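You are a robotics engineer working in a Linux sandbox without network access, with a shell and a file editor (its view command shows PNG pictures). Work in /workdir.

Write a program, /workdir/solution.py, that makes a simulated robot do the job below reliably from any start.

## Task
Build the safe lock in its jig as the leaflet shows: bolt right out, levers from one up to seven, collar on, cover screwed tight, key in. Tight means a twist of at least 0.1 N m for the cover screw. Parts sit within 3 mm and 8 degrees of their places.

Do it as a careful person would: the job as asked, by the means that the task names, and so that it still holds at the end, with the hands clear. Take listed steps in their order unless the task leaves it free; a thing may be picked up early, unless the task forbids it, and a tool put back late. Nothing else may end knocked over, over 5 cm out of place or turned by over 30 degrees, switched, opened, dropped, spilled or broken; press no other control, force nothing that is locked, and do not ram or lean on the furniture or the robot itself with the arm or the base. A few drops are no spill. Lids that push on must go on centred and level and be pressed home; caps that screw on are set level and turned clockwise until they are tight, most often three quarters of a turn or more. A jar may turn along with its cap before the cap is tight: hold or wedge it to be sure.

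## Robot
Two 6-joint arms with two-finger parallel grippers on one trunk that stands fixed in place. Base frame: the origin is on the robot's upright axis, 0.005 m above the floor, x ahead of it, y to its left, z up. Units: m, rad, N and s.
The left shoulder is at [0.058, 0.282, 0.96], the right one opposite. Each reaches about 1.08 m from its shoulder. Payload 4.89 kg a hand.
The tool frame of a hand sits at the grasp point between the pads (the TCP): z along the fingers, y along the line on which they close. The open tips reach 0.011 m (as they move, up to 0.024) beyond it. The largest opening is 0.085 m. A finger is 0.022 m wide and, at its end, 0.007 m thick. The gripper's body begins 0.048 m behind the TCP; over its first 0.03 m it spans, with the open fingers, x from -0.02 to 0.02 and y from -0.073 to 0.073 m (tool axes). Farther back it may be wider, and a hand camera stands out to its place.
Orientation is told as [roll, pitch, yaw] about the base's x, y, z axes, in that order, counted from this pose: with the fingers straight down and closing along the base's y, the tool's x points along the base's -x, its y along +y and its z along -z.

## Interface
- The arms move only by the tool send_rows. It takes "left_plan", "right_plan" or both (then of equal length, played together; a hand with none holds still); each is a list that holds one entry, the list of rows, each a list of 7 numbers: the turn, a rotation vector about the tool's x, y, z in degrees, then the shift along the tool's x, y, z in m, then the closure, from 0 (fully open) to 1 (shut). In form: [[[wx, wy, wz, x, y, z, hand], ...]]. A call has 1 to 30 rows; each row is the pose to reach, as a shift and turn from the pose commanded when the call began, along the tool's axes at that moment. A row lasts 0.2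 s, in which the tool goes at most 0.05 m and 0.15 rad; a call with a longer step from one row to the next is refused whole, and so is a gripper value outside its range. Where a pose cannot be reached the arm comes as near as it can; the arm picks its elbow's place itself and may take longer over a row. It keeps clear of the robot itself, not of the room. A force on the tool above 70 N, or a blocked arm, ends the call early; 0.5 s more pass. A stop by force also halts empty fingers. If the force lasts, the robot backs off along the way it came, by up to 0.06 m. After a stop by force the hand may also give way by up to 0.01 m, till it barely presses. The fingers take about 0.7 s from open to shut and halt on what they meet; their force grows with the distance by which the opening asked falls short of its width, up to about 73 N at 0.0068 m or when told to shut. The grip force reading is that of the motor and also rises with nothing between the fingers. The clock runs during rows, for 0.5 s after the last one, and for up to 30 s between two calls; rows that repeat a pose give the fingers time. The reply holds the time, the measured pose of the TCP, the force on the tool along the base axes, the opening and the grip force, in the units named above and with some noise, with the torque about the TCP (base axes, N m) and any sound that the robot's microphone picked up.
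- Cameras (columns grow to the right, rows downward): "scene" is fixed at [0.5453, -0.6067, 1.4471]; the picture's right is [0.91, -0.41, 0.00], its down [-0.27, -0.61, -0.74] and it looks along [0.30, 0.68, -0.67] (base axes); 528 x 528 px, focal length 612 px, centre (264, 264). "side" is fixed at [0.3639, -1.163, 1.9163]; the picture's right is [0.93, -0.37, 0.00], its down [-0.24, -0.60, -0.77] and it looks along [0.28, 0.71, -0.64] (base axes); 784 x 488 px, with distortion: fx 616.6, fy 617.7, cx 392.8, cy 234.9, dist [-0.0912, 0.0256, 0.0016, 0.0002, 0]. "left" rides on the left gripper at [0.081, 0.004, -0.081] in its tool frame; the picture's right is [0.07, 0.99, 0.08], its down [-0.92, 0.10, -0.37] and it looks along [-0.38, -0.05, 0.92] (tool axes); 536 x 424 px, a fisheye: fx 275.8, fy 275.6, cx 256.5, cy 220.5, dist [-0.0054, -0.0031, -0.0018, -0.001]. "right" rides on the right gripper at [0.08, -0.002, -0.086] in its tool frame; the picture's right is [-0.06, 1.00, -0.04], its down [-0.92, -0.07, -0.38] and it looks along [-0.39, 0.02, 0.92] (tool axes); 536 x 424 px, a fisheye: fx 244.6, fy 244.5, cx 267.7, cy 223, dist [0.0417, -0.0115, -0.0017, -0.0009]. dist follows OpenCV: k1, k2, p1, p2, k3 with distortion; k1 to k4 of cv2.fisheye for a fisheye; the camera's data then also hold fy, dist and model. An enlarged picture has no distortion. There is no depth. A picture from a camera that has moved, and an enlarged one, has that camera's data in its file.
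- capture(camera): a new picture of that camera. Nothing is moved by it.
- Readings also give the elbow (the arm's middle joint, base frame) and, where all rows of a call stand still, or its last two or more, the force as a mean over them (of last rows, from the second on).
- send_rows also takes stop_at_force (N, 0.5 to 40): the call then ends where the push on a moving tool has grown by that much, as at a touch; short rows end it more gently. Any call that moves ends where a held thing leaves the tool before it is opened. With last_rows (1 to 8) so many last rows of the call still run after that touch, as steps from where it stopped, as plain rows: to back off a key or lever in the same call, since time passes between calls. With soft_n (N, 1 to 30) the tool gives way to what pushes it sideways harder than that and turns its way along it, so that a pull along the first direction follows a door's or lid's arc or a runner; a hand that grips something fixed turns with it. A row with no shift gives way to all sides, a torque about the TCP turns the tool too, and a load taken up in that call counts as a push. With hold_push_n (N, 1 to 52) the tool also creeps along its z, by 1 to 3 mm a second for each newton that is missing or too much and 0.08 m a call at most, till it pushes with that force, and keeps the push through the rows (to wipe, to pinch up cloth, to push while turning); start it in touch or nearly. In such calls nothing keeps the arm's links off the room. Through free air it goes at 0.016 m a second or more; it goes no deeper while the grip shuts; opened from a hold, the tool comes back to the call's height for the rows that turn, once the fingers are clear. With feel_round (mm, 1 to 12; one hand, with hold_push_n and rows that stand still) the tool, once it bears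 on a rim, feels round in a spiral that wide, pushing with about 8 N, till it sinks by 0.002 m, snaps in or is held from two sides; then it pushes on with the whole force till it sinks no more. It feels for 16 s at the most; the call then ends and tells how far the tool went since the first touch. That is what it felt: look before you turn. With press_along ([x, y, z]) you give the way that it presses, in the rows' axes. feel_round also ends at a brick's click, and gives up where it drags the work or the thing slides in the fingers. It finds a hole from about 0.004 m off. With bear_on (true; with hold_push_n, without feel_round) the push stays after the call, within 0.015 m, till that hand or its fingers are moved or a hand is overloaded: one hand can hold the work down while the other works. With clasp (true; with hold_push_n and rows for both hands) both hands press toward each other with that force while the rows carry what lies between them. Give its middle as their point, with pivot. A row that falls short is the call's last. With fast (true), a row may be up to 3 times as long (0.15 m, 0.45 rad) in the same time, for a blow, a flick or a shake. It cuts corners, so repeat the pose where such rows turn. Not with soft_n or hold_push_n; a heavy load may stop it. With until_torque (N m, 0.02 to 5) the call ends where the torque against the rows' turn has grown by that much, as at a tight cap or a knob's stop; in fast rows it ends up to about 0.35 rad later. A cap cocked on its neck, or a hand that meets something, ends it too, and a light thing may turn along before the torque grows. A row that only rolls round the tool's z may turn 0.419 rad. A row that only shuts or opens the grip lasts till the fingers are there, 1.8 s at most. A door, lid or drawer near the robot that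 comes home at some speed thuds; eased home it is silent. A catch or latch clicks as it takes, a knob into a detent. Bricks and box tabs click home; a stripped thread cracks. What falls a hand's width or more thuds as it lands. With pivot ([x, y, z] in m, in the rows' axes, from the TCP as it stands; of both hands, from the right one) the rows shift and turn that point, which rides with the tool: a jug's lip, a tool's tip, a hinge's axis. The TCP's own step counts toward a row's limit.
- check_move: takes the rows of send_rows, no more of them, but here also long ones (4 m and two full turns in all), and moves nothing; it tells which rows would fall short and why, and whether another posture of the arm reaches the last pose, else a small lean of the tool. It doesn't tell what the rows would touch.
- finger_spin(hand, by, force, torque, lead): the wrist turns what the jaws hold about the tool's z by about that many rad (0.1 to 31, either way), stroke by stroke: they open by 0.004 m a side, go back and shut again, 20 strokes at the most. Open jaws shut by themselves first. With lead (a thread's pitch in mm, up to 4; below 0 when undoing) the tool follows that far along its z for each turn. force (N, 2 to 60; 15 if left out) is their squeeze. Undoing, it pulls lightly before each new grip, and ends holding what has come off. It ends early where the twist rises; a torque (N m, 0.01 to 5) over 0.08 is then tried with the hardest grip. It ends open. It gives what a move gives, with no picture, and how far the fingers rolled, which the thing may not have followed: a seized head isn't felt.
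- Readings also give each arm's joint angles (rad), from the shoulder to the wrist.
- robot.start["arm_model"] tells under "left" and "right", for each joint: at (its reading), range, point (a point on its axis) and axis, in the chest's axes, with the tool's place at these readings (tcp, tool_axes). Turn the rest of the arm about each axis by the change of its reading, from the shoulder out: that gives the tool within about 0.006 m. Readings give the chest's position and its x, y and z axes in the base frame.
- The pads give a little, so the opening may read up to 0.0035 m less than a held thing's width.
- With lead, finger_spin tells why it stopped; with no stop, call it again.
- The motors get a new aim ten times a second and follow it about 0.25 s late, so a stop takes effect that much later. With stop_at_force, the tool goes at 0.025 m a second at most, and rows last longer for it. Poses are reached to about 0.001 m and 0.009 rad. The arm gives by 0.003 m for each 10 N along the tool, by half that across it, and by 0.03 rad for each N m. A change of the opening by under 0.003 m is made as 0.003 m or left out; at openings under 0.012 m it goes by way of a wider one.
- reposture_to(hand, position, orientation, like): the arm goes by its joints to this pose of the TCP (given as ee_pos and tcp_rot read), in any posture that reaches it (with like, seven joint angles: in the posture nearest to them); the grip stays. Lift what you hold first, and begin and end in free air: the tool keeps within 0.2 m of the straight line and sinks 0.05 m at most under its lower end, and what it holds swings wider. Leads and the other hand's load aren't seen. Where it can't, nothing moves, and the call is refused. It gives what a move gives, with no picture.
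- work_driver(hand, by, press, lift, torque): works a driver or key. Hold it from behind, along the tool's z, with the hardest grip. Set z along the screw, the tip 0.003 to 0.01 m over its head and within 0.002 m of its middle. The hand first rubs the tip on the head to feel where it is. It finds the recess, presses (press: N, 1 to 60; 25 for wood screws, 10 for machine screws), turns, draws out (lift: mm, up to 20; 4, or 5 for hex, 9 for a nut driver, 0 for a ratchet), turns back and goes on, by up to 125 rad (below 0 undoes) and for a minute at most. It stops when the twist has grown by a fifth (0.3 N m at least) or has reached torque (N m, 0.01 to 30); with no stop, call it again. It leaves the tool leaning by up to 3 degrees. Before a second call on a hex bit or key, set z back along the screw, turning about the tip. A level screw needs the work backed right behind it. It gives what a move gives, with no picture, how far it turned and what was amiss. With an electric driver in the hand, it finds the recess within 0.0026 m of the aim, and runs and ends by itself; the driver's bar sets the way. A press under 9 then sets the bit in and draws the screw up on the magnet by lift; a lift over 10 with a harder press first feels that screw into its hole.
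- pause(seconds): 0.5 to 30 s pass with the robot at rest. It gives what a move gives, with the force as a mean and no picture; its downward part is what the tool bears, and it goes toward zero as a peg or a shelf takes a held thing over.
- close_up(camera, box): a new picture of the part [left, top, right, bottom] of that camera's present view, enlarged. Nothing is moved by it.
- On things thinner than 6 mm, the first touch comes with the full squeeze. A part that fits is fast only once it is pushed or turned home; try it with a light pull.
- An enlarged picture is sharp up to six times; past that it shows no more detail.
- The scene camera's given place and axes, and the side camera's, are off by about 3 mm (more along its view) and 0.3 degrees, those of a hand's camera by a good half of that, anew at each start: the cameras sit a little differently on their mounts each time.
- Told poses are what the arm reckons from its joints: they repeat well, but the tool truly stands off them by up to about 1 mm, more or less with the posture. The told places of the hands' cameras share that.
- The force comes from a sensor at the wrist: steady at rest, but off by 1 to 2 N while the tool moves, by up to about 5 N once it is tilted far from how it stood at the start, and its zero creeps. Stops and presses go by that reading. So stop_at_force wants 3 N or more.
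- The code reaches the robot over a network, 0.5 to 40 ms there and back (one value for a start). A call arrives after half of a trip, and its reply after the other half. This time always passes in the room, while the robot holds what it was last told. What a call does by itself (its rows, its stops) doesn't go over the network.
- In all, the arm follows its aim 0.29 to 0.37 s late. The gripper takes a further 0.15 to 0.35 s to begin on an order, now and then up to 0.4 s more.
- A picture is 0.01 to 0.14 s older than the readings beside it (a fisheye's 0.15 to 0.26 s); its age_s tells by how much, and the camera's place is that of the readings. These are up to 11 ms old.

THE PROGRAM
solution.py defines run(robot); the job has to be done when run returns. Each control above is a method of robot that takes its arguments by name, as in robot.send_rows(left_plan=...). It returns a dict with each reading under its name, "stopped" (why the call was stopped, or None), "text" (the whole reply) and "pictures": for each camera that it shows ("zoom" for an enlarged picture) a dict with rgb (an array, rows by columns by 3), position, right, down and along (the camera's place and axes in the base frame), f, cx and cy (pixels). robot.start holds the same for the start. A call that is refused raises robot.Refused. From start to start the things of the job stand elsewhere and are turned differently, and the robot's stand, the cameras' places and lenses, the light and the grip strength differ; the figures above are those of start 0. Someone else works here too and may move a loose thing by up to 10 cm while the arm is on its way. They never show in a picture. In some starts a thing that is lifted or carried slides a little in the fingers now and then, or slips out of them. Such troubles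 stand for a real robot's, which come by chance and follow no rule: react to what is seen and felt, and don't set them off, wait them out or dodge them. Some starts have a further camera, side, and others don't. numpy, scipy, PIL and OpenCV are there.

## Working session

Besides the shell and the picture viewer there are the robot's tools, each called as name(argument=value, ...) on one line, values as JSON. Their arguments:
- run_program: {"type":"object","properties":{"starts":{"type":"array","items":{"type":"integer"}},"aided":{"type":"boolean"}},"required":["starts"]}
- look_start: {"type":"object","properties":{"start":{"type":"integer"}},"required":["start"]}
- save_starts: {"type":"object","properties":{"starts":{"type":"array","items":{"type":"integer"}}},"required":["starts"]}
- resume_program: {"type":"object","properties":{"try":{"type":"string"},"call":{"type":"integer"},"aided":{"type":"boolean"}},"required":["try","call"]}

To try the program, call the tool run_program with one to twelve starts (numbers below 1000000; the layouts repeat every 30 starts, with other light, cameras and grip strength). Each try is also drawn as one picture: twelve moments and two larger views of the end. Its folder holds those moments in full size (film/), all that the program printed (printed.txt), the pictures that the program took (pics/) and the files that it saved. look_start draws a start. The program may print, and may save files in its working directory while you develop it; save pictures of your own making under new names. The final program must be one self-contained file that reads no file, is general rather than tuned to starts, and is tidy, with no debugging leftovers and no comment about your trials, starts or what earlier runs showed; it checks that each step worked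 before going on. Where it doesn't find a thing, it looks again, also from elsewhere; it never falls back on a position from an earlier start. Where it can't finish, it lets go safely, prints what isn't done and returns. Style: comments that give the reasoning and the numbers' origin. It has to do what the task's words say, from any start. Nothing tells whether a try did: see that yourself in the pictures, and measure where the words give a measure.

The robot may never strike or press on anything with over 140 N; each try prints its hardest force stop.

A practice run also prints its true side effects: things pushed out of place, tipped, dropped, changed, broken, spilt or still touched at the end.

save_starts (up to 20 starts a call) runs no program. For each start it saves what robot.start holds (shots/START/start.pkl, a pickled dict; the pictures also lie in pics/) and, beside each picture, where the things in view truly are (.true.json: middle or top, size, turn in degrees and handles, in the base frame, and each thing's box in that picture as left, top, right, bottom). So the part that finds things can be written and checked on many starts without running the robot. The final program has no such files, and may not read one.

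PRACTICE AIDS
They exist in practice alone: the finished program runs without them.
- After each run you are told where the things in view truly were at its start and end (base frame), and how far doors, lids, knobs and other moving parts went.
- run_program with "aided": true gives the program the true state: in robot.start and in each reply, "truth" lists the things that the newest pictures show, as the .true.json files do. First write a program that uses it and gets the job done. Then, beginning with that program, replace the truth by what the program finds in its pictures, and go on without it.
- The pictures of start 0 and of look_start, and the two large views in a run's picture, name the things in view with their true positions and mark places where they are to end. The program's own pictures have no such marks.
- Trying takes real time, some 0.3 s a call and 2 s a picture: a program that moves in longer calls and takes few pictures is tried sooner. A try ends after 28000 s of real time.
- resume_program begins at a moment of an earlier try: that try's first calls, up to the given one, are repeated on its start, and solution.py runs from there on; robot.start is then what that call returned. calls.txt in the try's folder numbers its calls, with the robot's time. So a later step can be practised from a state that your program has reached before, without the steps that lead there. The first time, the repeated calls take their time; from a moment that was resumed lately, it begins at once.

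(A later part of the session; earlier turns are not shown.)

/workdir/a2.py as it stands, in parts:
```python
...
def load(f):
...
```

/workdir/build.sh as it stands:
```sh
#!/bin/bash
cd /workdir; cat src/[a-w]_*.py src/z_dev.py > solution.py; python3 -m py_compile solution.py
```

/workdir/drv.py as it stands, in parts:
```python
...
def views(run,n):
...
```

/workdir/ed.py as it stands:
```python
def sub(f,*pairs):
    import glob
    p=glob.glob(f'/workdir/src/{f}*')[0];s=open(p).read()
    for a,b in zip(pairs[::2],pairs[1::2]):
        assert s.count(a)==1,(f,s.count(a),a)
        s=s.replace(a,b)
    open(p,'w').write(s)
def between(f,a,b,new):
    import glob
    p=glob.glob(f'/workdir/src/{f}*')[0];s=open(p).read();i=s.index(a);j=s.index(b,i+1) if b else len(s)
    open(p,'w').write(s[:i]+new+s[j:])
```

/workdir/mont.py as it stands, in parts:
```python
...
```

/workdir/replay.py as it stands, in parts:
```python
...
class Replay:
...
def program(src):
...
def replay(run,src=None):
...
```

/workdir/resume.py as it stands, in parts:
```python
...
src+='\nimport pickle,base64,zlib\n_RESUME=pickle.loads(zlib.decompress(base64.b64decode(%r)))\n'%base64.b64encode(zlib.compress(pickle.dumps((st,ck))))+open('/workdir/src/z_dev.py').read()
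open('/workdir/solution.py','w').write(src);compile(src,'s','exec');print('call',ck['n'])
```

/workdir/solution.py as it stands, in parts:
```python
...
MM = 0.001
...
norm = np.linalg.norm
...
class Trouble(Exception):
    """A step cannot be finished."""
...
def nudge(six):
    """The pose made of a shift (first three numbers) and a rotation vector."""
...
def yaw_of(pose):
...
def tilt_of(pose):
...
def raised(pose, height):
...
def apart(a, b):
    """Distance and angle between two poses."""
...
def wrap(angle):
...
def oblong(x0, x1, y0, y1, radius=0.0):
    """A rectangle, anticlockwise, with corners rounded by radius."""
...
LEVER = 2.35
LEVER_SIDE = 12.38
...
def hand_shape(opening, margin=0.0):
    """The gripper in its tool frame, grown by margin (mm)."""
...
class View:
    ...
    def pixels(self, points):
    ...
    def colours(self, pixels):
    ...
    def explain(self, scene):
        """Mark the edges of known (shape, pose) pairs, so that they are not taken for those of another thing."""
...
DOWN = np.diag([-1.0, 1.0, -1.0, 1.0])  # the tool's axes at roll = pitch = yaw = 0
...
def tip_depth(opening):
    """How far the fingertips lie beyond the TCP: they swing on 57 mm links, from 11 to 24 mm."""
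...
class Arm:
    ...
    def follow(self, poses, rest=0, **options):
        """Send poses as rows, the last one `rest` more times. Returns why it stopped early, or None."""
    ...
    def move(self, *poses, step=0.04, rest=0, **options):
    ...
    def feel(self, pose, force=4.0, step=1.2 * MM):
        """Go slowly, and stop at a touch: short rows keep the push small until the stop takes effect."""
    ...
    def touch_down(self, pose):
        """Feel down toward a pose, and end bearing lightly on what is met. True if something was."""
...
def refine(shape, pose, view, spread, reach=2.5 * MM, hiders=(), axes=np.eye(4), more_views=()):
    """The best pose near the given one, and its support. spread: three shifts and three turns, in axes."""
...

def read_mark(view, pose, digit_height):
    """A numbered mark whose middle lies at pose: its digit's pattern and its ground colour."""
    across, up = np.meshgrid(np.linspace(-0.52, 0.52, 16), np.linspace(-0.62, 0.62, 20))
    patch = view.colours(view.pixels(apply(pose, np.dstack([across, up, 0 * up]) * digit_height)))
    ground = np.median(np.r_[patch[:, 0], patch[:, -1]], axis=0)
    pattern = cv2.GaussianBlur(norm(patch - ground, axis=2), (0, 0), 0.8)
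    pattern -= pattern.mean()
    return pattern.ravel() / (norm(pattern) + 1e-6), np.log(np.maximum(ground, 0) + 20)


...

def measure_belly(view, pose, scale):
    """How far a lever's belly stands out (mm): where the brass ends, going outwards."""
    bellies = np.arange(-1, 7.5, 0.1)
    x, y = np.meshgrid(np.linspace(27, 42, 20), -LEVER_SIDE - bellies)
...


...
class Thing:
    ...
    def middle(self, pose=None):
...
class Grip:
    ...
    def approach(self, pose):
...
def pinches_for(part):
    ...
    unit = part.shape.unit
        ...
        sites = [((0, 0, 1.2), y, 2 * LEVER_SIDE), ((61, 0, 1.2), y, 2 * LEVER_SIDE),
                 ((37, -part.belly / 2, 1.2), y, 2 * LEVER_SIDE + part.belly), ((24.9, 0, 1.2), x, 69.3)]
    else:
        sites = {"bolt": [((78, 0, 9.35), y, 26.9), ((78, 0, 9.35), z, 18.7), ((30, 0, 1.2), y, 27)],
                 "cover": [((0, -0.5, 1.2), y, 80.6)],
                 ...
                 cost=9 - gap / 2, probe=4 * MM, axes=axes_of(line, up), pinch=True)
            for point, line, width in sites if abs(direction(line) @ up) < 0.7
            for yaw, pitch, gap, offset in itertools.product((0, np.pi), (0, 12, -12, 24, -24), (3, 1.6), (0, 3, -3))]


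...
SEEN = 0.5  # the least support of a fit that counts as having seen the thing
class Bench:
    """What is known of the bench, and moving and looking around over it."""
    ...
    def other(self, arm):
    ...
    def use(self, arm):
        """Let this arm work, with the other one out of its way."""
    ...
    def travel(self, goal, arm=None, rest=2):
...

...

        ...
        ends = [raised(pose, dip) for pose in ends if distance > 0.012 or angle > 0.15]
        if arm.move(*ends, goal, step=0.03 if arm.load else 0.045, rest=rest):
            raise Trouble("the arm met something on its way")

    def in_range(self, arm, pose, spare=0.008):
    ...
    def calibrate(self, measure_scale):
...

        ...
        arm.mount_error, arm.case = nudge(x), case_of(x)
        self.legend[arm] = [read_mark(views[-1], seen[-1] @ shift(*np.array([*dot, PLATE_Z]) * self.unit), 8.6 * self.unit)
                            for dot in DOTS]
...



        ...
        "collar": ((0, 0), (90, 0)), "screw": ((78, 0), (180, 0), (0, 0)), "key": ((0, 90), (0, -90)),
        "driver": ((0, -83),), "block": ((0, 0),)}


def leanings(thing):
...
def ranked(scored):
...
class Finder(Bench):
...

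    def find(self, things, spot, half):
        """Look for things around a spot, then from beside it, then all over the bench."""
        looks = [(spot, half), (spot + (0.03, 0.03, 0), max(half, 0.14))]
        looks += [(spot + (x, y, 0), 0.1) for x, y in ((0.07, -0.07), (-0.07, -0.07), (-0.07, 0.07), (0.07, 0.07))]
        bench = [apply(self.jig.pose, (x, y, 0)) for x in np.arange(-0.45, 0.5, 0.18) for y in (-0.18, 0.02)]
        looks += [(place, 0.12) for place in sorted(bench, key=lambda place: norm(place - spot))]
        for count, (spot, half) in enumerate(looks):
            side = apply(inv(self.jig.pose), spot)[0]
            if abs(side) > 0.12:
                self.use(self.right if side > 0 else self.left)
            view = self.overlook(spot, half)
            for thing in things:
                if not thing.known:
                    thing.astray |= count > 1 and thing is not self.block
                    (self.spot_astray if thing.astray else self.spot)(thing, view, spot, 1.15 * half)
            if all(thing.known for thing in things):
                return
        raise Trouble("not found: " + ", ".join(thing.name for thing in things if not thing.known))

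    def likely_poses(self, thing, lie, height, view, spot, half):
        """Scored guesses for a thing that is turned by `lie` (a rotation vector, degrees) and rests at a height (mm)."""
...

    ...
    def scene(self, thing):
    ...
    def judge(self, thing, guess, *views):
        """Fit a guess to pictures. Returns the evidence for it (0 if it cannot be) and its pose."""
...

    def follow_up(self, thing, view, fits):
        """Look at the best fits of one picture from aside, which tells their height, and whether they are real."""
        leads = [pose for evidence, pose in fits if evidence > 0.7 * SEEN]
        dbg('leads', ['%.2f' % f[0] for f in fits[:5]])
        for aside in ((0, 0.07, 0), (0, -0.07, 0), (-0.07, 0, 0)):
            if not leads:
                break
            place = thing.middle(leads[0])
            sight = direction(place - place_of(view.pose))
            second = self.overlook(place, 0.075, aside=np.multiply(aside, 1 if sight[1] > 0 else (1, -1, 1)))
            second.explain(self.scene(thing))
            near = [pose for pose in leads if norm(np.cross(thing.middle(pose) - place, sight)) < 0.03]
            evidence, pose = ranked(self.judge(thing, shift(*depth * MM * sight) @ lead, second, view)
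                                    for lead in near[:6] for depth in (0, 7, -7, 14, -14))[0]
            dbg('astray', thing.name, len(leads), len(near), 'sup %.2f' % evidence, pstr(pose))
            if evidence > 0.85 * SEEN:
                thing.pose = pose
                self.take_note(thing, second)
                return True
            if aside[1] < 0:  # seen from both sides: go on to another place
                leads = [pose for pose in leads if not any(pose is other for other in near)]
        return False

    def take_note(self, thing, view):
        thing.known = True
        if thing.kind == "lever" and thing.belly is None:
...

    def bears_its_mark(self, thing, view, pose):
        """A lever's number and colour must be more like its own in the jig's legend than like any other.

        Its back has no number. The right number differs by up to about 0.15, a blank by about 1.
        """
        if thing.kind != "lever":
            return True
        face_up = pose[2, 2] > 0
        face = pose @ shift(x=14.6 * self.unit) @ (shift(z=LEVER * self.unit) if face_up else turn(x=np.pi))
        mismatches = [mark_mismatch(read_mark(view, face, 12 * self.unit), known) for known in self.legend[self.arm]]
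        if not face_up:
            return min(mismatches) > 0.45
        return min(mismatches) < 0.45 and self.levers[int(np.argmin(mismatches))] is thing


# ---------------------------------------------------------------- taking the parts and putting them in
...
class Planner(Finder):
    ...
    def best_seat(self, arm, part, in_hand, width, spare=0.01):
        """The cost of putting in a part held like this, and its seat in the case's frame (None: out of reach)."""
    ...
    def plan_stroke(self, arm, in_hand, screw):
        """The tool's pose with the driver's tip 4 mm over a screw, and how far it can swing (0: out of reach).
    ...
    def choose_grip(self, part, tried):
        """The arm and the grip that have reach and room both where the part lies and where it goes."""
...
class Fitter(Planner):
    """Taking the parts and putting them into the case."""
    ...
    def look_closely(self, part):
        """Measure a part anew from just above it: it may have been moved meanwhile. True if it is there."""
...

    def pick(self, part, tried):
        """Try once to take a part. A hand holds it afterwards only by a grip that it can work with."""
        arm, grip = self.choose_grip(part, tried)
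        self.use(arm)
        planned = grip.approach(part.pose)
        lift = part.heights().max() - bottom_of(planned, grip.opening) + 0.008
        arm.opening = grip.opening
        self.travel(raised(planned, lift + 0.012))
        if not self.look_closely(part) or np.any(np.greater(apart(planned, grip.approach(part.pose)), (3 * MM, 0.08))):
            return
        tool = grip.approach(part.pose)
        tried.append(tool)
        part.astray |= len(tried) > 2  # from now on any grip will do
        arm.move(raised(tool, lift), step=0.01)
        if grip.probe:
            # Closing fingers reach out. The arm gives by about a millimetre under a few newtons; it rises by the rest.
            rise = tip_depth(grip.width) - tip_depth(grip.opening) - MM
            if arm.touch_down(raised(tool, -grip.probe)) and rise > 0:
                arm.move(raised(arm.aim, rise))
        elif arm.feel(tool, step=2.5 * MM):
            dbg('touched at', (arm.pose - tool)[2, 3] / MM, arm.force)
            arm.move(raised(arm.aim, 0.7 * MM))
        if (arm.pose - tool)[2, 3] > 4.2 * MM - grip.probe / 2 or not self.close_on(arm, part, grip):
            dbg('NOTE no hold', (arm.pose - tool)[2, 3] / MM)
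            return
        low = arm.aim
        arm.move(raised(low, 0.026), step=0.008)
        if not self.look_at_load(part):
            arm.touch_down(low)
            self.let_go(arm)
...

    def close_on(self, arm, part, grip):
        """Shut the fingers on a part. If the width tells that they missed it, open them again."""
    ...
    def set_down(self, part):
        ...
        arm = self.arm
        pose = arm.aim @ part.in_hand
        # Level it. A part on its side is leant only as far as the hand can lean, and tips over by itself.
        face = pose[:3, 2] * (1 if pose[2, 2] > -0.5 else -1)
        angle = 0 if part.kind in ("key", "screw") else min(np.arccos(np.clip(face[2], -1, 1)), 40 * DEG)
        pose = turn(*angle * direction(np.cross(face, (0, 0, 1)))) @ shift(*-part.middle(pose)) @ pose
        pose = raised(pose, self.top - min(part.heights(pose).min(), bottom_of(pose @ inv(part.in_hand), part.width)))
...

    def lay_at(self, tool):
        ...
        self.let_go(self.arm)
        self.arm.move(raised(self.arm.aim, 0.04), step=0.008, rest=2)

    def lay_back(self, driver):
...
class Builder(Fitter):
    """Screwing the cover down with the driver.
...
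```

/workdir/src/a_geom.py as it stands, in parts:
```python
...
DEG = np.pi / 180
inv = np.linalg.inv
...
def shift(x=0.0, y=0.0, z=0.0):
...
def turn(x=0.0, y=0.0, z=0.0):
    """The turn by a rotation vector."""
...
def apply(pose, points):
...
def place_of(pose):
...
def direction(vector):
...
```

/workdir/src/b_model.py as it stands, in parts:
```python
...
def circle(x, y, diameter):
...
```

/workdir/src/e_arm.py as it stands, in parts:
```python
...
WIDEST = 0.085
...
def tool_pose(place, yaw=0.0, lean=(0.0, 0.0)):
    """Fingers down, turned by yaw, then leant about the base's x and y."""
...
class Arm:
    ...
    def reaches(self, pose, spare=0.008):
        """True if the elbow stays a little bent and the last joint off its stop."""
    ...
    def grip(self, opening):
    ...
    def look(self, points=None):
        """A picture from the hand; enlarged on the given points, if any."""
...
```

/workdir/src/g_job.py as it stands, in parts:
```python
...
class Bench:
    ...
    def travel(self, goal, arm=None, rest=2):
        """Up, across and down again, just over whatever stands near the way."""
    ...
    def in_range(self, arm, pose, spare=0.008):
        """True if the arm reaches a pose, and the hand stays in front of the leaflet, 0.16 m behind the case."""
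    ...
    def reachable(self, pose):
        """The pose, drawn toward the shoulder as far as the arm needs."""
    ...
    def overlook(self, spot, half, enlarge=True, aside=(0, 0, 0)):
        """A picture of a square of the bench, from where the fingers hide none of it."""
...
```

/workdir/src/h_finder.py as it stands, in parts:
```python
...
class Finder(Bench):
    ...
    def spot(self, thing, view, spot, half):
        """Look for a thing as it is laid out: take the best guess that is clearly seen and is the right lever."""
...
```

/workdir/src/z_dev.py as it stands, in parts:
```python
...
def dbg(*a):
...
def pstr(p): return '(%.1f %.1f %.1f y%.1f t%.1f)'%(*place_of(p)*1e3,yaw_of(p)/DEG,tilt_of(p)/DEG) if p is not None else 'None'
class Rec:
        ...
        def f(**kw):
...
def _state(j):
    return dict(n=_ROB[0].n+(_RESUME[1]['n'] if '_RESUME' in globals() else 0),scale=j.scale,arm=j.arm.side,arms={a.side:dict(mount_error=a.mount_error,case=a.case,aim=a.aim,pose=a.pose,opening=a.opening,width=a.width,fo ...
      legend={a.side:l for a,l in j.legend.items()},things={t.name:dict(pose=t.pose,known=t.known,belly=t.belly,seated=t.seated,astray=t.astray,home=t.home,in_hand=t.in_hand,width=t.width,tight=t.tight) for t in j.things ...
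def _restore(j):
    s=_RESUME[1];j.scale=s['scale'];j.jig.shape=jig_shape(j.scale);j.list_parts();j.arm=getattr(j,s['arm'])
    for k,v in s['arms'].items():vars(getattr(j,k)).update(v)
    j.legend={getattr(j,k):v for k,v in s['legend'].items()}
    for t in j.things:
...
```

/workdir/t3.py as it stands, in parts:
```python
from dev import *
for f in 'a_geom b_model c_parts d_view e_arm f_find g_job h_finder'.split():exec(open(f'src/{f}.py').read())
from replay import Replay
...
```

View /workdir/v/a3.png

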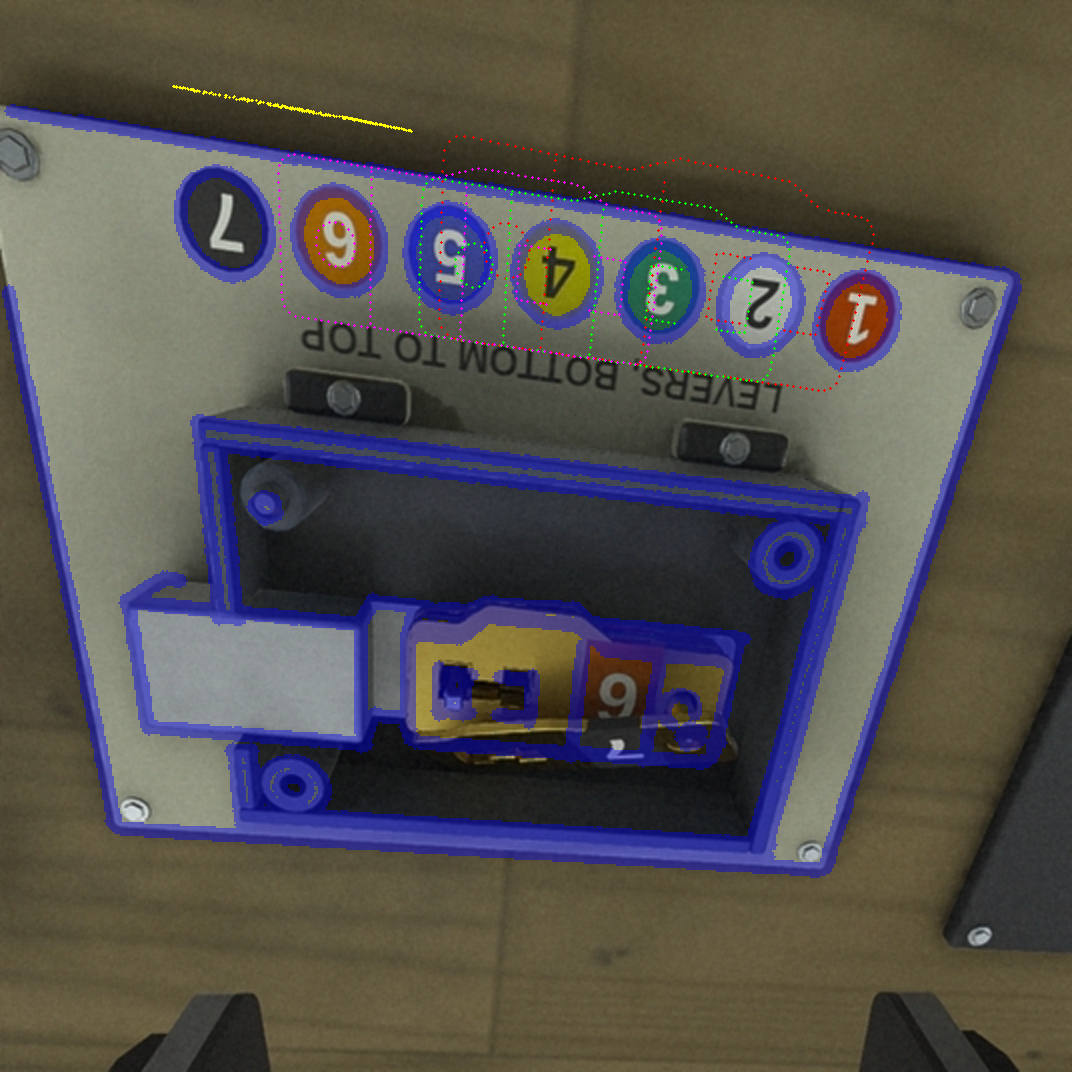

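```bash
cd /workdir && cat > e1.py <<'EOF'
from ed import *
between('g_job','    def in_range','    def reachable','''    def in_range(self, arm, pose, spare=0.008):
        """True if the arm reaches a pose, and the hand stays in front of the leaflet, 0.16 m behind the case."""
        ends = [place_of(pose), place_of(pose @ arm.mount)]
        return arm.reaches(pose, spare) and not (self.jig.known and apply(inv(self.jig.pose), ends)[:, 1].max() > 0.13)

''')
between('g_job','    def overlook','    # -- the jig, and','''    def overlook(self, spot, half, yaw=0.0, slant=0.2, enlarge=True):
        """A picture of a square of the bench, looking toward yaw, from where the fingers hide none of it."""
        arm, height = self.arm, max(1.8 * half, 0.2)
        camera = apply(shift(*spot[:2], self.top) @ turn(z=yaw), (-slant * height, 0, height))
        toward = direction((arm.shoulder - camera) * (1, 1, 0))
        for k in range(12):  # out of reach: stand back and lean
            pose = tool_pose(camera + 0.008 * k * toward, yaw, 2 * DEG * k * np.array([-toward[1], toward[0]]))
            pose = pose @ shift(*-place_of(arm.mount))
            if self.in_range(arm, pose, 0.012):
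                break
        self.travel(self.reachable(pose), rest=0)
        arm.grip(WIDEST)
        corners = np.c_[spot[:2] + circle(0, 0, 2.2 * half), np.full(32, self.top)]
        return arm.look(corners if enlarge else None)

''')
EOF
python3 e1.py; python3 - <<'EOF'
import pickle
s=pickle.load(open('/workdir/runs/027_start5/rec.pkl','rb'))[0]
print(s['arm_model']['right']['range'])
c=pickle.load(open('/workdir/cases/027_start5_186.pkl','rb'));print(c['pics'][0][0]['position'],c['spot'],c['truth'][0]);print([t['name'] for t in c['truth']])
EOF
grep -c . runs/027_start5/printed.txt; cat runs/027_start13/printed.txt | cut -c1-300 | head
```

```text
[[-2.96706, 2.96706], [-1.65806, 1.95477], [0.0, 0.0], [0.03491, 2.86234], [-1.15192, 4.76475], [-2.96706, 2.96706], [-3.05433, 3.05433]]
[ 0.8423 -0.1095  0.9352] [ 0.91193733 -0.09791635  0.78710574] {'name': 'red marked lever', 'centre': [0.911, -0.1, 0.754], 'size': [0.068, 0.028, 0.002], 'yaw': -96.0, 'tilt': 0, 'foot_top_z': [0.752, 0.755]}
['red marked lever', 'white marked lever', 'green marked lever', 'yellow marked lever', 'blue marked lever', 'orange marked lever', 'black marked lever', 'lever collar', 'lock bolt', 'lock cover', 'safe key', 'cover screw', 'cover screw', 'leaflet', 'stubby screwdriver']
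1
```

```bash
cd /workdir && cat > e1.py <<'EOF'
from ed import *
between('f_find','def read_mark','def measure_belly','''class Mark:
    """A numbered mark whose middle lies at a pose: its digit's pattern and contrast, and its ground colour."""

    def __init__(self, view, pose, digit_height):
        across, up = np.meshgrid(np.linspace(-0.52, 0.52, 16), np.linspace(-0.62, 0.62, 20))
        patch = view.colours(view.pixels(apply(pose, np.dstack([across, up, 0 * up]) * digit_height)))
        ground = np.median(np.r_[patch[:, 0], patch[:, -1]], axis=0)
        pattern = cv2.GaussianBlur(norm(patch - ground, axis=2), (0, 0), 0.8).ravel()
        self.pattern, self.contrast = direction(pattern - pattern.mean()), pattern.std()
        self.ground = np.log(np.maximum(ground, 0) + 20)

    def tint_mismatch(self, other):
        tint = self.ground - other.ground
        return norm(tint - 0.8 * tint.mean())

    def mismatch(self, other):
        """About 0 for the same digit on the same colour. Colour counts little, as paints and exposures differ."""
        return 1 - self.pattern @ other.pattern + 0.15 * self.tint_mismatch(other)


''')
sub('g_job','[read_mark(views[-1], seen','[Mark(views[-1], seen',
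'''        if arm.move(*ends, goal, step=0.03 if arm.load else 0.045, rest=rest):
            raise Trouble("the arm met something on its way")
''','''        stopped = arm.move(*ends, goal, step=0.03 if arm.load else 0.045, rest=rest)
        if stopped and "left the tool" in stopped:  # something had clung to the open fingers
            self.travel(goal, arm, rest)
        elif stopped:
            raise Trouble("the arm met something on its way")
''')
between('h_finder','    def find(','    def likely_poses','''    def find(self, things, spot, half):
        """Look for things around a spot, then from other sides, then all over the bench."""
        looks = [(spot, half, 0), (spot + (0.03, 0.03, 0), max(half, 0.14), 0), *((spot, 0.1, yaw) for yaw in SIDES[1:])]
        looks += [(spot + (x, y, 0), 0.1, 0) for x, y in oblong(-0.08, 0.08, -0.08, 0.08)]
        bench = [apply(self.jig.pose, (x, y, 0)) for x in np.arange(-0.45, 0.5, 0.18) for y in (-0.18, 0.02)]
        looks += [(place, 0.12, 0) for place in sorted(bench, key=lambda place: norm(place - spot))]
        for count, (spot, half, yaw) in enumerate(looks):
            side = apply(inv(self.jig.pose), spot)[0]
            if abs(side) > 0.12:
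                self.use(self.right if side > 0 else self.left)
            view = self.overlook(spot, half, yaw)
            for thing in things:
                if not thing.known:
                    thing.astray |= count > 1 and thing is not self.block
                    (self.spot_astray if thing.astray else self.spot)(thing, view, spot, 1.15 * half)
            if all(thing.known for thing in things):
                return
        raise Trouble("not found: " + ", ".join(thing.name for thing in things if not thing.known))

''')
between('h_finder','    def follow_up','    def take_note','''    def follow_up(self, thing, view, fits):
        """Look at the best fits of one picture from other sides: that tells their height, and whether they are real."""
        leads = [pose for evidence, pose in fits if evidence > 0.7 * SEEN]
        dbg('leads', ['%.2f' % f[0] for f in fits[:5]])
        sides = [yaw for yaw in SIDES if abs(wrap(yaw - 90 * DEG - yaw_of(view.pose) + np.pi)) > 1]
        for _ in range(2):
            if not leads:
                break
            place = thing.middle(leads[0])
            sight = direction(place - place_of(view.pose))
            near = [pose for pose in leads if norm(np.cross(thing.middle(pose) - place, sight)) < 0.03]
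            leads = [pose for pose in leads if not any(pose is other for other in near)]
            for yaw in sides:
                second = self.overlook(place, 0.075, yaw, slant=0.3)
                second.explain(self.scene(thing))
                evidence, pose = ranked(self.judge(thing, shift(*depth * MM * sight) @ lead, second, view)
                                        for lead in near[:6] for depth in (0, 7, -7, 14, -14))[0]
                dbg('astray', thing.name, len(leads), len(near), 'sup %.2f' % evidence, pstr(pose))
                if evidence > 0.9 * SEEN:
                    thing.pose = pose
                    self.take_note(thing, second)
                    return True
        return False

''')
between('h_finder','    def bears_its_mark',None,'''    def bears_its_mark(self, thing, view, pose):
        """A lever's number and colour must be more like its own in the jig's legend than like any other.

        The right number differs by up to about 0.15, a blank by about 1. Its back has the colour but no number.
        """
        if thing.kind != "lever":
            return True
        facing = pose[:3, 2] @ direction(place_of(view.pose) - place_of(pose))
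        mark = Mark(view, pose @ shift(14.6 * self.unit, 0, LEVER * self.unit * (facing > 0)), 12 * self.unit)
        legend = self.legend[self.arm]
        own = legend[self.levers.index(thing)]
        if facing < -0.25:
            return mark.contrast < 0.25 * own.contrast and mark.tint_mismatch(own) < 0.5
        return facing > 0.25 and mark.mismatch(own) < 0.45 and min(legend, key=mark.mismatch) is own
''')
sub('h_finder','''        "driver": ((0, -83),), "block": ((0, 0),)}
''','''        "driver": ((0, -83),), "block": ((0, 0),)}
SIDES = np.array([0, 120, -120]) * DEG  # the ways in which the camera faces to see a place from all round
''',
'''        sides = [yaw for yaw in SIDES if abs(wrap(yaw - 90 * DEG - yaw_of(view.pose) + np.pi)) > 1]
''','''        sides = [yaw for yaw in SIDES if turn(z=yaw)[:3, 0] @ view.pose[:3, 1] < 0.5]
''')
sub('g_job','''                 ((37, -part.belly / 2, 1.2), y, 2 * LEVER_SIDE + part.belly), ((24.9, 0, 1.2), x, 69.3)]
''','''                 ((37, -part.belly / 2, 1.2), y, 2 * LEVER_SIDE + part.belly), ((24.9, 0, 1.2), x, 69.3)]
        sites += [((along, 0, 1.2) + 7.5 * direction(up * (1, 1, 0)), z, LEVER) for along in (0, 25, 50)]
''','abs(direction(line) @ up) < 0.7','abs(direction(line) @ up) < 0.8')
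between('i_fitter','    def pick(','        low = arm.aim','''    def pick(self, part, tried):
        """Try once to take a part. A hand holds it afterwards only by a grip that it can work with."""
        arm, grip = self.choose_grip(part, tried)
        self.use(arm)
        planned = grip.approach(part.pose)
        up = (part.pose @ grip.axes)[:3, 2]
        lift = ((apply(part.pose, part.shape.points) @ up).max()
                - (apply(planned, hand_shape(grip.opening).points) @ up).min() + 0.008)
        arm.opening = grip.opening
        self.travel(shift(*lift * up) @ raised(planned, 0.012))
        if not self.look_closely(part) or np.any(np.greater(apart(planned, grip.approach(part.pose)), (3 * MM, 0.08))):
            return
        tool = grip.approach(part.pose)
        tried.append(tool)
        part.astray |= len(tried) > 2  # from now on any grip will do
        arm.move(shift(*lift * up) @ tool, step=0.01)
        if grip.probe:
            # Closing fingers reach out. The arm gives by about a millimetre under a few newtons; it rises by the rest.
            rise = tip_depth(grip.width) - tip_depth(grip.opening) - MM
            if arm.touch_down(shift(*-grip.probe * up) @ tool) and rise > 0:
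                arm.move(shift(*rise * up) @ arm.aim)
        elif arm.feel(tool, step=2.5 * MM):
            dbg('touched at', (arm.pose - tool)[2, 3] / MM, arm.force)
            arm.move(raised(arm.aim, 0.7 * MM))
        if place_of(arm.pose - tool) @ up > 4.2 * MM - grip.probe / 2 or not self.close_on(arm, part, grip):
            dbg('NOTE no hold', (arm.pose - tool)[2, 3] / MM)
            arm.move(shift(*lift * up) @ tool, step=0.01)
            return
''')
between('i_fitter','        pose = arm.aim @ part.in_hand\n        # Level it.','        pose = turn(*angle','''        # The hand leans by up to 45 degrees to level it. From there it tips over by itself, face up if it can.
        pose = DOWN @ part.in_hand
        face = pose[:3, 2] * (1 if tilt_of(pose) < 122 * DEG else -1)
        angle = 0 if part.kind in ("key", "screw", "driver") else min(np.arccos(np.clip(face[2], -1, 1)), 45 * DEG)
''')
sub('i_fitter','''        self.arm.move(raised(self.arm.aim, 0.04), step=0.008, rest=2)
''','''        self.arm.move(raised(self.arm.aim, 0.03) @ shift(z=-0.015), step=0.008, rest=2)
''')
sub('z_dev',"legend={a.side:l for a,l in j.legend.items()}","legend={a.side:[vars(m) for m in l] for a,l in j.legend.items()}",
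"j.legend={getattr(j,k):v for k,v in s['legend'].items()}","j.legend={getattr(j,k):[_mk(m) for m in v] for k,v in s['legend'].items()}",
"def _restore(j):","def _mk(d):\n    m=Mark.__new__(Mark);vars(m).update(d if isinstance(d,dict) else dict(pattern=d[0],ground=d[1],contrast=50));return m\ndef _restore(j):")
EOF
python3 e1.py && ./build.sh && python3 a2.py '018_start2*' '027_start13_158' '027_start5_1*' && cat > src/x_drop.py <<'EOF'

# ---- practice: open the fingers somewhere on the way, to exercise the recovery
import time as _time
_DROP=dict(p=0.5,kinds=None,over_case=0.35,stop_after='collar',budget=2400)
_RNG=[];_DONE=set();_T0=_time.time()
_put_in=Fitter.put_in
def _maybe_drop(self,part,goal):
    if not _RNG:_RNG.append(np.random.default_rng(int(self.robot.start['pictures']['scene']['rgb'].sum())+int(_T0)))
    g=_RNG[0]
    if part.name in _DONE:return
    _DONE.add(part.name)
    if g.random()>(_DROP['kinds'] or {}).get(part.kind,_DROP['p']):return
    arm=self.arm;follow=arm.follow
    def cut(poses,rest=0,**o):
        del arm.follow
        near=[k for k,p in enumerate(poses) if norm((place_of(p)-place_of(poses[-1]))[:2])<0.05]
        k=int(g.choice(near)) if g.random()<_DROP['over_case'] else int(g.integers(len(poses)))
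        follow(poses[:k+1]);shut=arm.opening;arm.load=None
        arm.opening=max(0.0125,part.width+0.006);follow([arm.aim@nudge(g.normal(size=6)*[.002,.002,0,.03,.03,.03])],rest=3);arm.grip(shut);arm.load=part
        dbg('NOTE PRACTICE DROP',part.name,k,len(poses));raise Slipped
    arm.follow=cut;self.travel(goal)
def _pi(self,part):
    c,place=self.best_seat(self.arm,part,part.in_hand,part.width,spare=0.002)
    if place is not None:_maybe_drop(self,part,raised(self.jig.pose@place,part.entry+4*MM)@inv(part.in_hand))
    _put_in(self,part)
Fitter.put_in=_pi
_stroke=Builder.stroke
def _st(self,screw,driver):
    h,a=self.plan_stroke(self.arm,driver.in_hand,screw)
    if a:_maybe_drop(self,driver,h)
    _stroke(self,screw,driver)
Builder.stroke=_st
_fit0=Fitter.fit
def _f0(self,part):
    _fit0(self,part)
    if part.name==_DROP['stop_after']:raise RuntimeError('practice stop')
Fitter.fit=_f0
_ov=Bench.overlook
def _o(self,*a,**k):
    if _time.time()-_T0>_DROP['budget']:raise RuntimeError('practice budget')
    return _ov(self,*a,**k)
Bench.overlook=_o
EOF
cat > stress.sh <<'EOF'
#!/bin/bash
# ./stress.sh "p=.5,stop_after='collar'"
cd /workdir; (cat src/[a-w]_*.py src/x_drop.py; echo "_DROP.update($1)"; cat src/z_dev.py) > solution.py; python3 -m py_compile solution.py
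EOF
chmod +x stress.sh; python3 - <<'EOF'
from replay import *
G=replay('027_start2','/workdir/solution.py');print('\n'.join(l[:150] for l in G['_LOG'][-4:]))
EOF
```

```text
018_start2_86 lever 2
   3s true: 5 0.95 [ 0.1 -0.3  1.2] t2/0  false: 0.00 [  31.2 -289.2    3.4] t0/0
027_start13_158 lever 6
   3s true: 3 0.99 [ 0.4 -0.3  0.5] t0/0  false: 0.59 [-5.5 -1.7 27.1] t21/0
027_start5_171 lever 7
   3s true: 3 0.98 [0.1 0.  0.1] t1/0  false: 0.63 [-3.8 -0.4 16.7] t17/0
027_start5_186 lever 7
   3s true: 0 None  false: 0.28 [-88.   -7.4  -6.2] t172/46
   28s true: 0 None  false: 0.00 [-98.4 -36.8  28. ] t98/46
027_start5_194 lever 7
   2s true: 0 None  false: 0.46 [-65.3   2.4  -8.5] t166/46
   28s true: 0 None  false: 0.00 [-31.5 -62.8  27.4] t97/46
End('replay diverges at call 206: send_rows')
[204 325s] lowered to 2.3 of -3.0 [-0.7  -0.29 -0.4 ]
[204 325s] NOTE missed seat cover 2.26407430238984
[205 326s] "/workdir/solution.py", line 1034, in travel
    stopped = arm.move(*ends, goal, step=0.03 if arm.load else 0.045, rest=rest)
  File "/work
[205 326s] END scale 0.9978839317933337
```

```bash
cd /workdir && sed -n '/===== cover/,/===== screw 1/p' runs/027_start2/log.txt | cut -c1-140; python3 - <<'EOF'
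from replay import *
G=replay('027_start2','/workdir/solution.py');print('\n'.join(l[:140] for l in G['_LOG'][-14:-3]))
EOF
for r in runs/027_start* runs/018_start* runs/012_start*; do sed -n '/===== cover/,/===== screw 1/p' $r/log.txt | grep lowered | awk '{printf "%s ",$5}'; done; diff old/src_027/i_fitter.py src/i_fitter.py | grep -c .; grep -n "well in" runs/027_start2/solution.py
```

```text
[180 288s] ===== cover
[180 288s] grip cover left cost 2.4 {'point': array([0.  , 0.  , 4.19]), 'yaw': 1.571, 'width': 0.021, 'pitch': 0.14, 'opening': 0.031, 'cos
[182 293s]   fit#68 look_closely sup 0.78 (846.6 -86.7 733.6 y95.6 t0.4) moved 1.6mm 0.4deg
[185 299s] gripped cover width 21.2 of 21.0 42.9 [-1.24 -0.24  1.8 ]
[187 300s]   fit#69 look_at_load sup 0.89 (846.9 -86.6 759.7 y95.4 t0.3) moved 0.6mm 0.3deg
[187 300s] in hand cover [ 0.58 -0.18  0.18] [0.29 0.11 0.01] w 21.2
[190 309s]   fit#70 look_at_load sup 0.59 (847.3 138.6 782.9 y-86.0 t2.8) moved 1.0mm 2.6deg
[190 309s] in hand cover [ 0.89 -0.44  0.09] [ 1.82 -1.71  0.52] w 21.2
[191 309s]   fit#71 look_at_case sup 1.00 (848.5 138.8 773.1 y-85.4 t0.1) moved 0.4mm 0.1deg
[192 310s] aligned [-0.14  0.09 -0.2  -0.06]
[194 313s]     touch z 808.20 F 1.9
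[195 314s]     touch z 807.90 F 3.8
[195 314s] lowered to 6.5 of -2.4 [-1.3  -0.51  1.87]
[195 314s] NOTE missed seat cover 6.520405544200081
[198 317s]   fit#72 look_at_load sup 0.75 (848.5 139.5 778.8 y-85.5 t2.1) moved 3.8mm 2.0deg
[198 317s] in hand cover [-0.89  0.78  3.63] [-1.97 -0.1  -0.46] w 21.2
[199 317s]   fit#73 look_at_case sup 0.99 (848.4 139.0 772.9 y-85.4 t0.2) moved 0.5mm 0.2deg
[200 318s] aligned [-0.11 -0.2  -0.01  0.03]
[202 322s]     touch z 806.10 F 1.7
[203 323s]     touch z 806.10 F 4.4
[203 323s] lowered to 1.2 of -3.0 [-1.8  -0.69  2.08]
[206 326s]   fit#74 check_seat sup 0.76 (848.6 139.0 773.9 y-85.3 t0.1) moved 1.0mm 0.2deg
[206 326s] SEATED? cover [-0.06  0.23  1.01] [-0.02  0.14  0.15]
[206 326s] ===== screw 1
End('replay diverges at call 206: send_rows')
[191 309s]   fit#71 look_at_case sup 1.00 (848.5 138.8 773.1 y-85.4 t0.1) moved 0.4mm 0.1deg
[192 310s] aligned [-0.14  0.08 -0.2  -0.06]
[194 313s]     touch z 808.20 F 1.9
[195 314s]     touch z 807.90 F 3.8
[195 314s] lowered to 6.5 of -2.4 [-1.3  -0.51  1.87]
[195 314s] NOTE missed seat cover 6.517909869214855
[198 317s]   fit#72 look_at_load sup 0.65 (848.2 139.2 779.9 y-85.6 t1.3) moved 2.6mm 1.3deg
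[198 317s] in hand cover [-0.36  0.57  2.53] [-1.08  0.63 -0.19] w 21.2
[199 317s]   fit#73 look_at_case sup 0.99 (848.4 139.0 772.9 y-85.4 t0.2) moved 0.5mm 0.2deg
[203 323s] aligned [-0.32 -0.23 -0.32 -0.21]
[204 325s] lowered to 2.3 of -3.0 [-0.7  -0.29 -0.4 ]
0.6 0.5 0.9 6.5 1.2 0.8 0.5 0.8 0.8 0.9 0.8 0.5 0.8 0.7 0.9 0.4 0.9 40
1647:            if height < max(lowest + 2 * MM, part.proud + part.entry / 3):  # well in: it slides home by itself
```

```bash
cd /workdir && cat > l1.py <<'EOF'
from replay import *
import collections
np.set_printoptions(precision=1,suppress=True,linewidth=170)
def go(run):
    run='/workdir/runs/'+run;G=program(run+'/solution.py');globals().update({k:G[k] for k in 'shift turn MM DEG inv tip_depth refine place_of rotvec_of'.split()})
    bf=G['best_fit'];S=collections.defaultdict(list);last=[None]
    def f(shape,guesses,view,spread,*a,**k):
        fr=sys._getframe(1);guesses=list(guesses)
        if fr.f_code.co_name=='look_at_load' and last[0] is not view:
            last[0]=view;L=fr.f_locals;part,arm=L['part'],L['arm']
            if part.kind!='driver':
                p0,s0=refine(shape,part.pose,view,L['firm'],**k)
                R=[]
                for z in (2,4,6):
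                    p,s=refine(shape,arm.pose@shift(z=z*MM)@part.in_hand,view,L['firm']*(1,1,4,1,2,1),**k);p,s=refine(shape,p,view,L['firm']*(1,1,4,1,2,1),**k);R.append((s,place_of(inv(arm.pose)@p-part.in_hand)/MM))
                s,d=max(R,key=lambda r:r[0]);S[part.kind].append(round(s0*100))
                if s>s0+.02:print(run[-11:],G['_ROB'][0].n,part.name,'%.2f -> %.2f'%(s0,s),d)
        return bf(shape,guesses,view,spread,*a,**k)
    G['best_fit']=f;G['run'](Replay(run));print({k:(min(v),max(v)) for k,v in S.items()})
for r in sys.argv[1:]:go(r)
EOF
(python3 l1.py 027_start2 027_start3 027_start12 018_start7 > /tmp/o1 &  python3 l1.py 027_start13 027_start18 018_start1 018_start2 > /tmp/o2; wait); cat /tmp/o1 /tmp/o2
```

```text
/027_start2 66 lever 1 0.75 -> 0.77 [ 0.27  0.44 -1.19]
/027_start2 68 lever 1 0.75 -> 0.81 [ 1.02  0.08 -0.38]
/027_start2 83 lever 2 0.76 -> 0.82 [ 0.11  0.18 -0.66]
/027_start2 100 lever 3 0.77 -> 0.83 [ 0.67  0.05 -0.45]
/027_start2 113 lever 4 0.86 -> 0.88 [ 0.32  0.23 -0.2 ]
/027_start2 115 lever 4 0.90 -> 0.93 [ 0.46 -0.14 -0.39]
/027_start2 127 lever 5 0.81 -> 0.89 [ 0.42  0.49 -0.84]
/027_start2 129 lever 5 0.81 -> 0.86 [ 0.56 -0.07 -0.16]
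/027_start2 143 lever 6 0.80 -> 0.88 [ 0.19  0.65 -0.95]
/027_start2 145 lever 6 0.83 -> 0.90 [ 1.08 -0.38 -0.66]
/027_start2 158 lever 7 0.77 -> 0.82 [ 0.11  0.26 -0.76]
/027_start2 160 lever 7 0.82 -> 0.84 [ 1.03 -0.13 -0.61]
/027_start2 190 cover 0.59 -> 0.86 [-0.46  0.23  3.48]
/027_start2 198 cover 0.60 -> 0.77 [-0.85  1.15  3.63]
/027_start2 693 key 0.60 -> 0.63 [2.29 0.4  0.89]
/027_start2 695 key 0.26 -> 0.35 [1.47 0.46 3.19]
/027_start2 762 key 0.51 -> 0.59 [ 0.29  0.47 -0.55]
/027_start2 775 key 0.62 -> 0.67 [0.6  0.38 4.07]
{'bolt': (89, 93), 'lever': (75, 90), 'collar': (99, 100), 'cover': (59, 89), 'screw': (77, 86), 'key': (26, 62)}
/027_start3 68 lever 1 0.84 -> 0.88 [ 0.49 -0.07 -0.84]
/027_start3 88 lever 2 0.82 -> 0.84 [0.44 0.12 0.07]
/027_start3 119 lever 4 0.79 -> 0.83 [-0.3   0.1  -0.16]
/027_start3 135 lever 5 0.82 -> 0.86 [ 0.12  0.03 -0.08]
/027_start3 163 lever 7 0.80 -> 0.85 [ 0.63 -0.06 -0.67]
/027_start3 165 lever 7 0.81 -> 0.84 [ 0.44  0.3  -0.5 ]
/027_start3 199 cover 0.77 -> 0.80 [ 0.76  0.01 -0.33]
{'bolt': (86, 87), 'lever': (78, 87), 'collar': (97, 98), 'cover': (77, 78), 'screw': (86, 91), 'key': (61, 72)}
027_start12 53 bolt 0.41 -> 0.91 [-0.73 -0.13  6.48]
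027_start12 71 lever 1 0.79 -> 0.81 [ 0.92  0.55 -0.56]
027_start12 73 lever 1 0.74 -> 0.81 [ 0.17 -0.16 -0.63]
027_start12 87 lever 2 0.66 -> 0.76 [ 0.29  0.35 -0.67]
027_start12 89 lever 2 0.72 -> 0.78 [ 0.56 -0.06 -0.39]
027_start12 103 lever 3 0.79 -> 0.91 [ 0.95 -0.05 -0.46]
027_start12 117 lever 4 0.67 -> 0.93 [ 1.74  0.12 -0.91]
027_start12 132 lever 5 0.84 -> 0.90 [-0.15  0.35 -0.81]
027_start12 134 lever 5 0.81 -> 0.84 [ 1.05  0.1  -0.44]
027_start12 148 lever 6 0.80 -> 0.86 [ 0.77  0.33 -0.66]
027_start12 150 lever 6 0.83 -> 0.91 [ 0.82 -0.14 -0.74]
027_start12 166 lever 7 0.75 -> 0.79 [ 0.14  0.43 -0.18]
027_start12 168 lever 7 0.82 -> 0.85 [ 0.19 -0.24 -0.15]
RuntimeError('too many calls')
{'bolt': (41, 88), 'lever': (66, 85), 'collar': (94, 97), 'cover': (82, 82), 'screw': (88, 92)}
/018_start7 65 bolt 0.90 -> 0.93 [ 0.07 -0.71 -0.08]
/018_start7 83 lever 1 0.82 -> 0.88 [ 0.43  0.57 -0.14]
/018_start7 85 lever 1 0.86 -> 0.89 [ 0.23 -0.14 -0.12]
/018_start7 116 lever 3 0.73 -> 0.86 [ 0.18 -0.31 -0.41]
/018_start7 134 lever 4 0.83 -> 0.86 [ 0.4   0.09 -0.48]
/018_start7 146 lever 5 0.85 -> 0.89 [ 0.06  0.43 -0.4 ]
/018_start7 148 lever 5 0.85 -> 0.88 [ 0.48  0.   -0.06]
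/018_start7 160 lever 6 0.78 -> 0.82 [ 0.88  0.27 -0.76]
/018_start7 162 lever 6 0.83 -> 0.88 [0.76 0.03 0.3 ]
/018_start7 175 lever 7 0.73 -> 0.76 [ 0.4  -0.23 -0.47]
/018_start7 177 lever 7 0.77 -> 0.84 [ 0.57  0.61 -0.56]
/018_start7 208 cover 0.82 -> 0.84 [0.16 0.24 0.03]
screw 1 True
screw 2 True
/018_start7 493 key 0.68 -> 0.71 [-0.55 -0.09  1.55]
{'bolt': (86, 90), 'lever': (73, 86), 'collar': (93, 99), 'cover': (82, 83), 'screw': (85, 93), 'key': (63, 68)}
027_start13 89 lever 2 0.86 -> 0.89 [ 0.05  0.22 -0.16]
027_start13 103 lever 3 0.90 -> 0.95 [ 0.   -0.38  0.29]
027_start13 105 lever 3 0.90 -> 0.92 [-0.09  0.39  0.11]
027_start13 133 lever 5 0.87 -> 0.89 [ 0.25 -0.39 -0.13]
027_start13 786 key 0.62 -> 0.75 [ 0.73 -0.11  5.66]
{'bolt': (86, 89), 'lever': (80, 91), 'collar': (97, 97), 'cover': (81, 84), 'screw': (83, 91), 'key': (62, 71)}
027_start18 60 bolt 0.89 -> 0.96 [ 0.4  -0.29  0.41]
027_start18 78 lever 1 0.79 -> 0.84 [ 0.88  0.65 -1.19]
027_start18 121 lever 4 0.79 -> 0.84 [ 0.48  0.36 -0.63]
027_start18 123 lever 4 0.86 -> 0.89 [ 0.46  0.11 -0.26]
027_start18 139 lever 5 0.82 -> 0.84 [-0.6   0.36  0.18]
027_start18 141 lever 5 0.84 -> 0.89 [ 0.48  0.22 -0.39]
027_start18 155 lever 6 0.84 -> 0.87 [-0.03  0.21 -0.65]
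027_start18 171 lever 7 0.81 -> 0.88 [-0.09 -0.07 -0.87]
027_start18 778 key 0.71 -> 0.76 [0.26 0.01 1.82]
{'bolt': (87, 89), 'lever': (79, 89), 'collar': (95, 95), 'cover': (75, 82), 'screw': (85, 93), 'key': (71, 71)}
/018_start1 65 lever 1 0.83 -> 0.89 [0.22 0.15 0.03]
/018_start1 79 lever 2 0.78 -> 0.83 [-0.08  0.57 -0.05]
/018_start1 81 lever 2 0.75 -> 0.85 [-0.04 -0.21  0.02]
/018_start1 94 lever 3 0.80 -> 0.85 [-0.04  0.54 -0.12]
/018_start1 108 lever 4 0.77 -> 0.82 [ 0.27 -0.01 -1.22]
/018_start1 125 lever 5 0.88 -> 0.91 [ 0.74  0.   -0.53]
/018_start1 143 lever 6 0.77 -> 0.82 [-0.44  0.23 -0.36]
/018_start1 145 lever 6 0.48 -> 0.87 [0.48 0.07 2.46]
/018_start1 161 lever 7 0.77 -> 0.83 [ 0.28 -0.04 -0.72]
/018_start1 163 lever 7 0.42 -> 0.92 [ 0.86 -0.01  2.31]
/018_start1 202 cover 0.78 -> 0.81 [-0.76 -0.1   0.01]
screw 1 False
screw 2 False
{'bolt': (80, 88), 'lever': (42, 88), 'collar': (98, 99), 'cover': (78, 86), 'screw': (84, 94), 'key': (66, 69)}
/018_start2 49 bolt 0.86 -> 0.89 [ 0.1  -0.72  0.78]
/018_start2 51 bolt 0.87 -> 0.90 [0.11 0.1  1.1 ]
/018_start2 70 lever 1 0.73 -> 0.79 [ 0.53  0.45 -0.37]
/018_start2 72 lever 1 0.78 -> 0.85 [-0.19 -0.3  -0.19]
/018_start2 98 lever 2 0.47 -> 0.88 [ 0.75 -0.48  2.74]
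/018_start2 126 lever 4 0.79 -> 0.90 [ 0.58  0.55 -1.11]
/018_start2 128 lever 4 0.87 -> 0.92 [ 1.22 -0.33 -0.42]
/018_start2 144 lever 5 0.74 -> 0.87 [ 0.33  0.49 -0.82]
/018_start2 146 lever 5 0.76 -> 0.83 [ 0.73 -0.11 -0.14]
/018_start2 158 lever 6 0.79 -> 0.93 [ 0.77  0.09 -0.86]
/018_start2 160 lever 6 0.84 -> 0.89 [ 1.    0.07 -0.37]
/018_start2 173 lever 7 0.78 -> 0.81 [ 0.16  0.28 -1.07]
/018_start2 175 lever 7 0.79 -> 0.83 [ 0.89 -0.07 -0.67]
/018_start2 204 cover 0.81 -> 0.88 [ 0.25 -0.11 -0.65]
screw 1 True
screw 2 True
/018_start2 373 key 0.65 -> 0.75 [ 0.91 -0.93  0.59]
{'bolt': (86, 87), 'lever': (47, 88), 'collar': (94, 97), 'cover': (81, 81), 'screw': (81, 86), 'key': (65, 66)}
```

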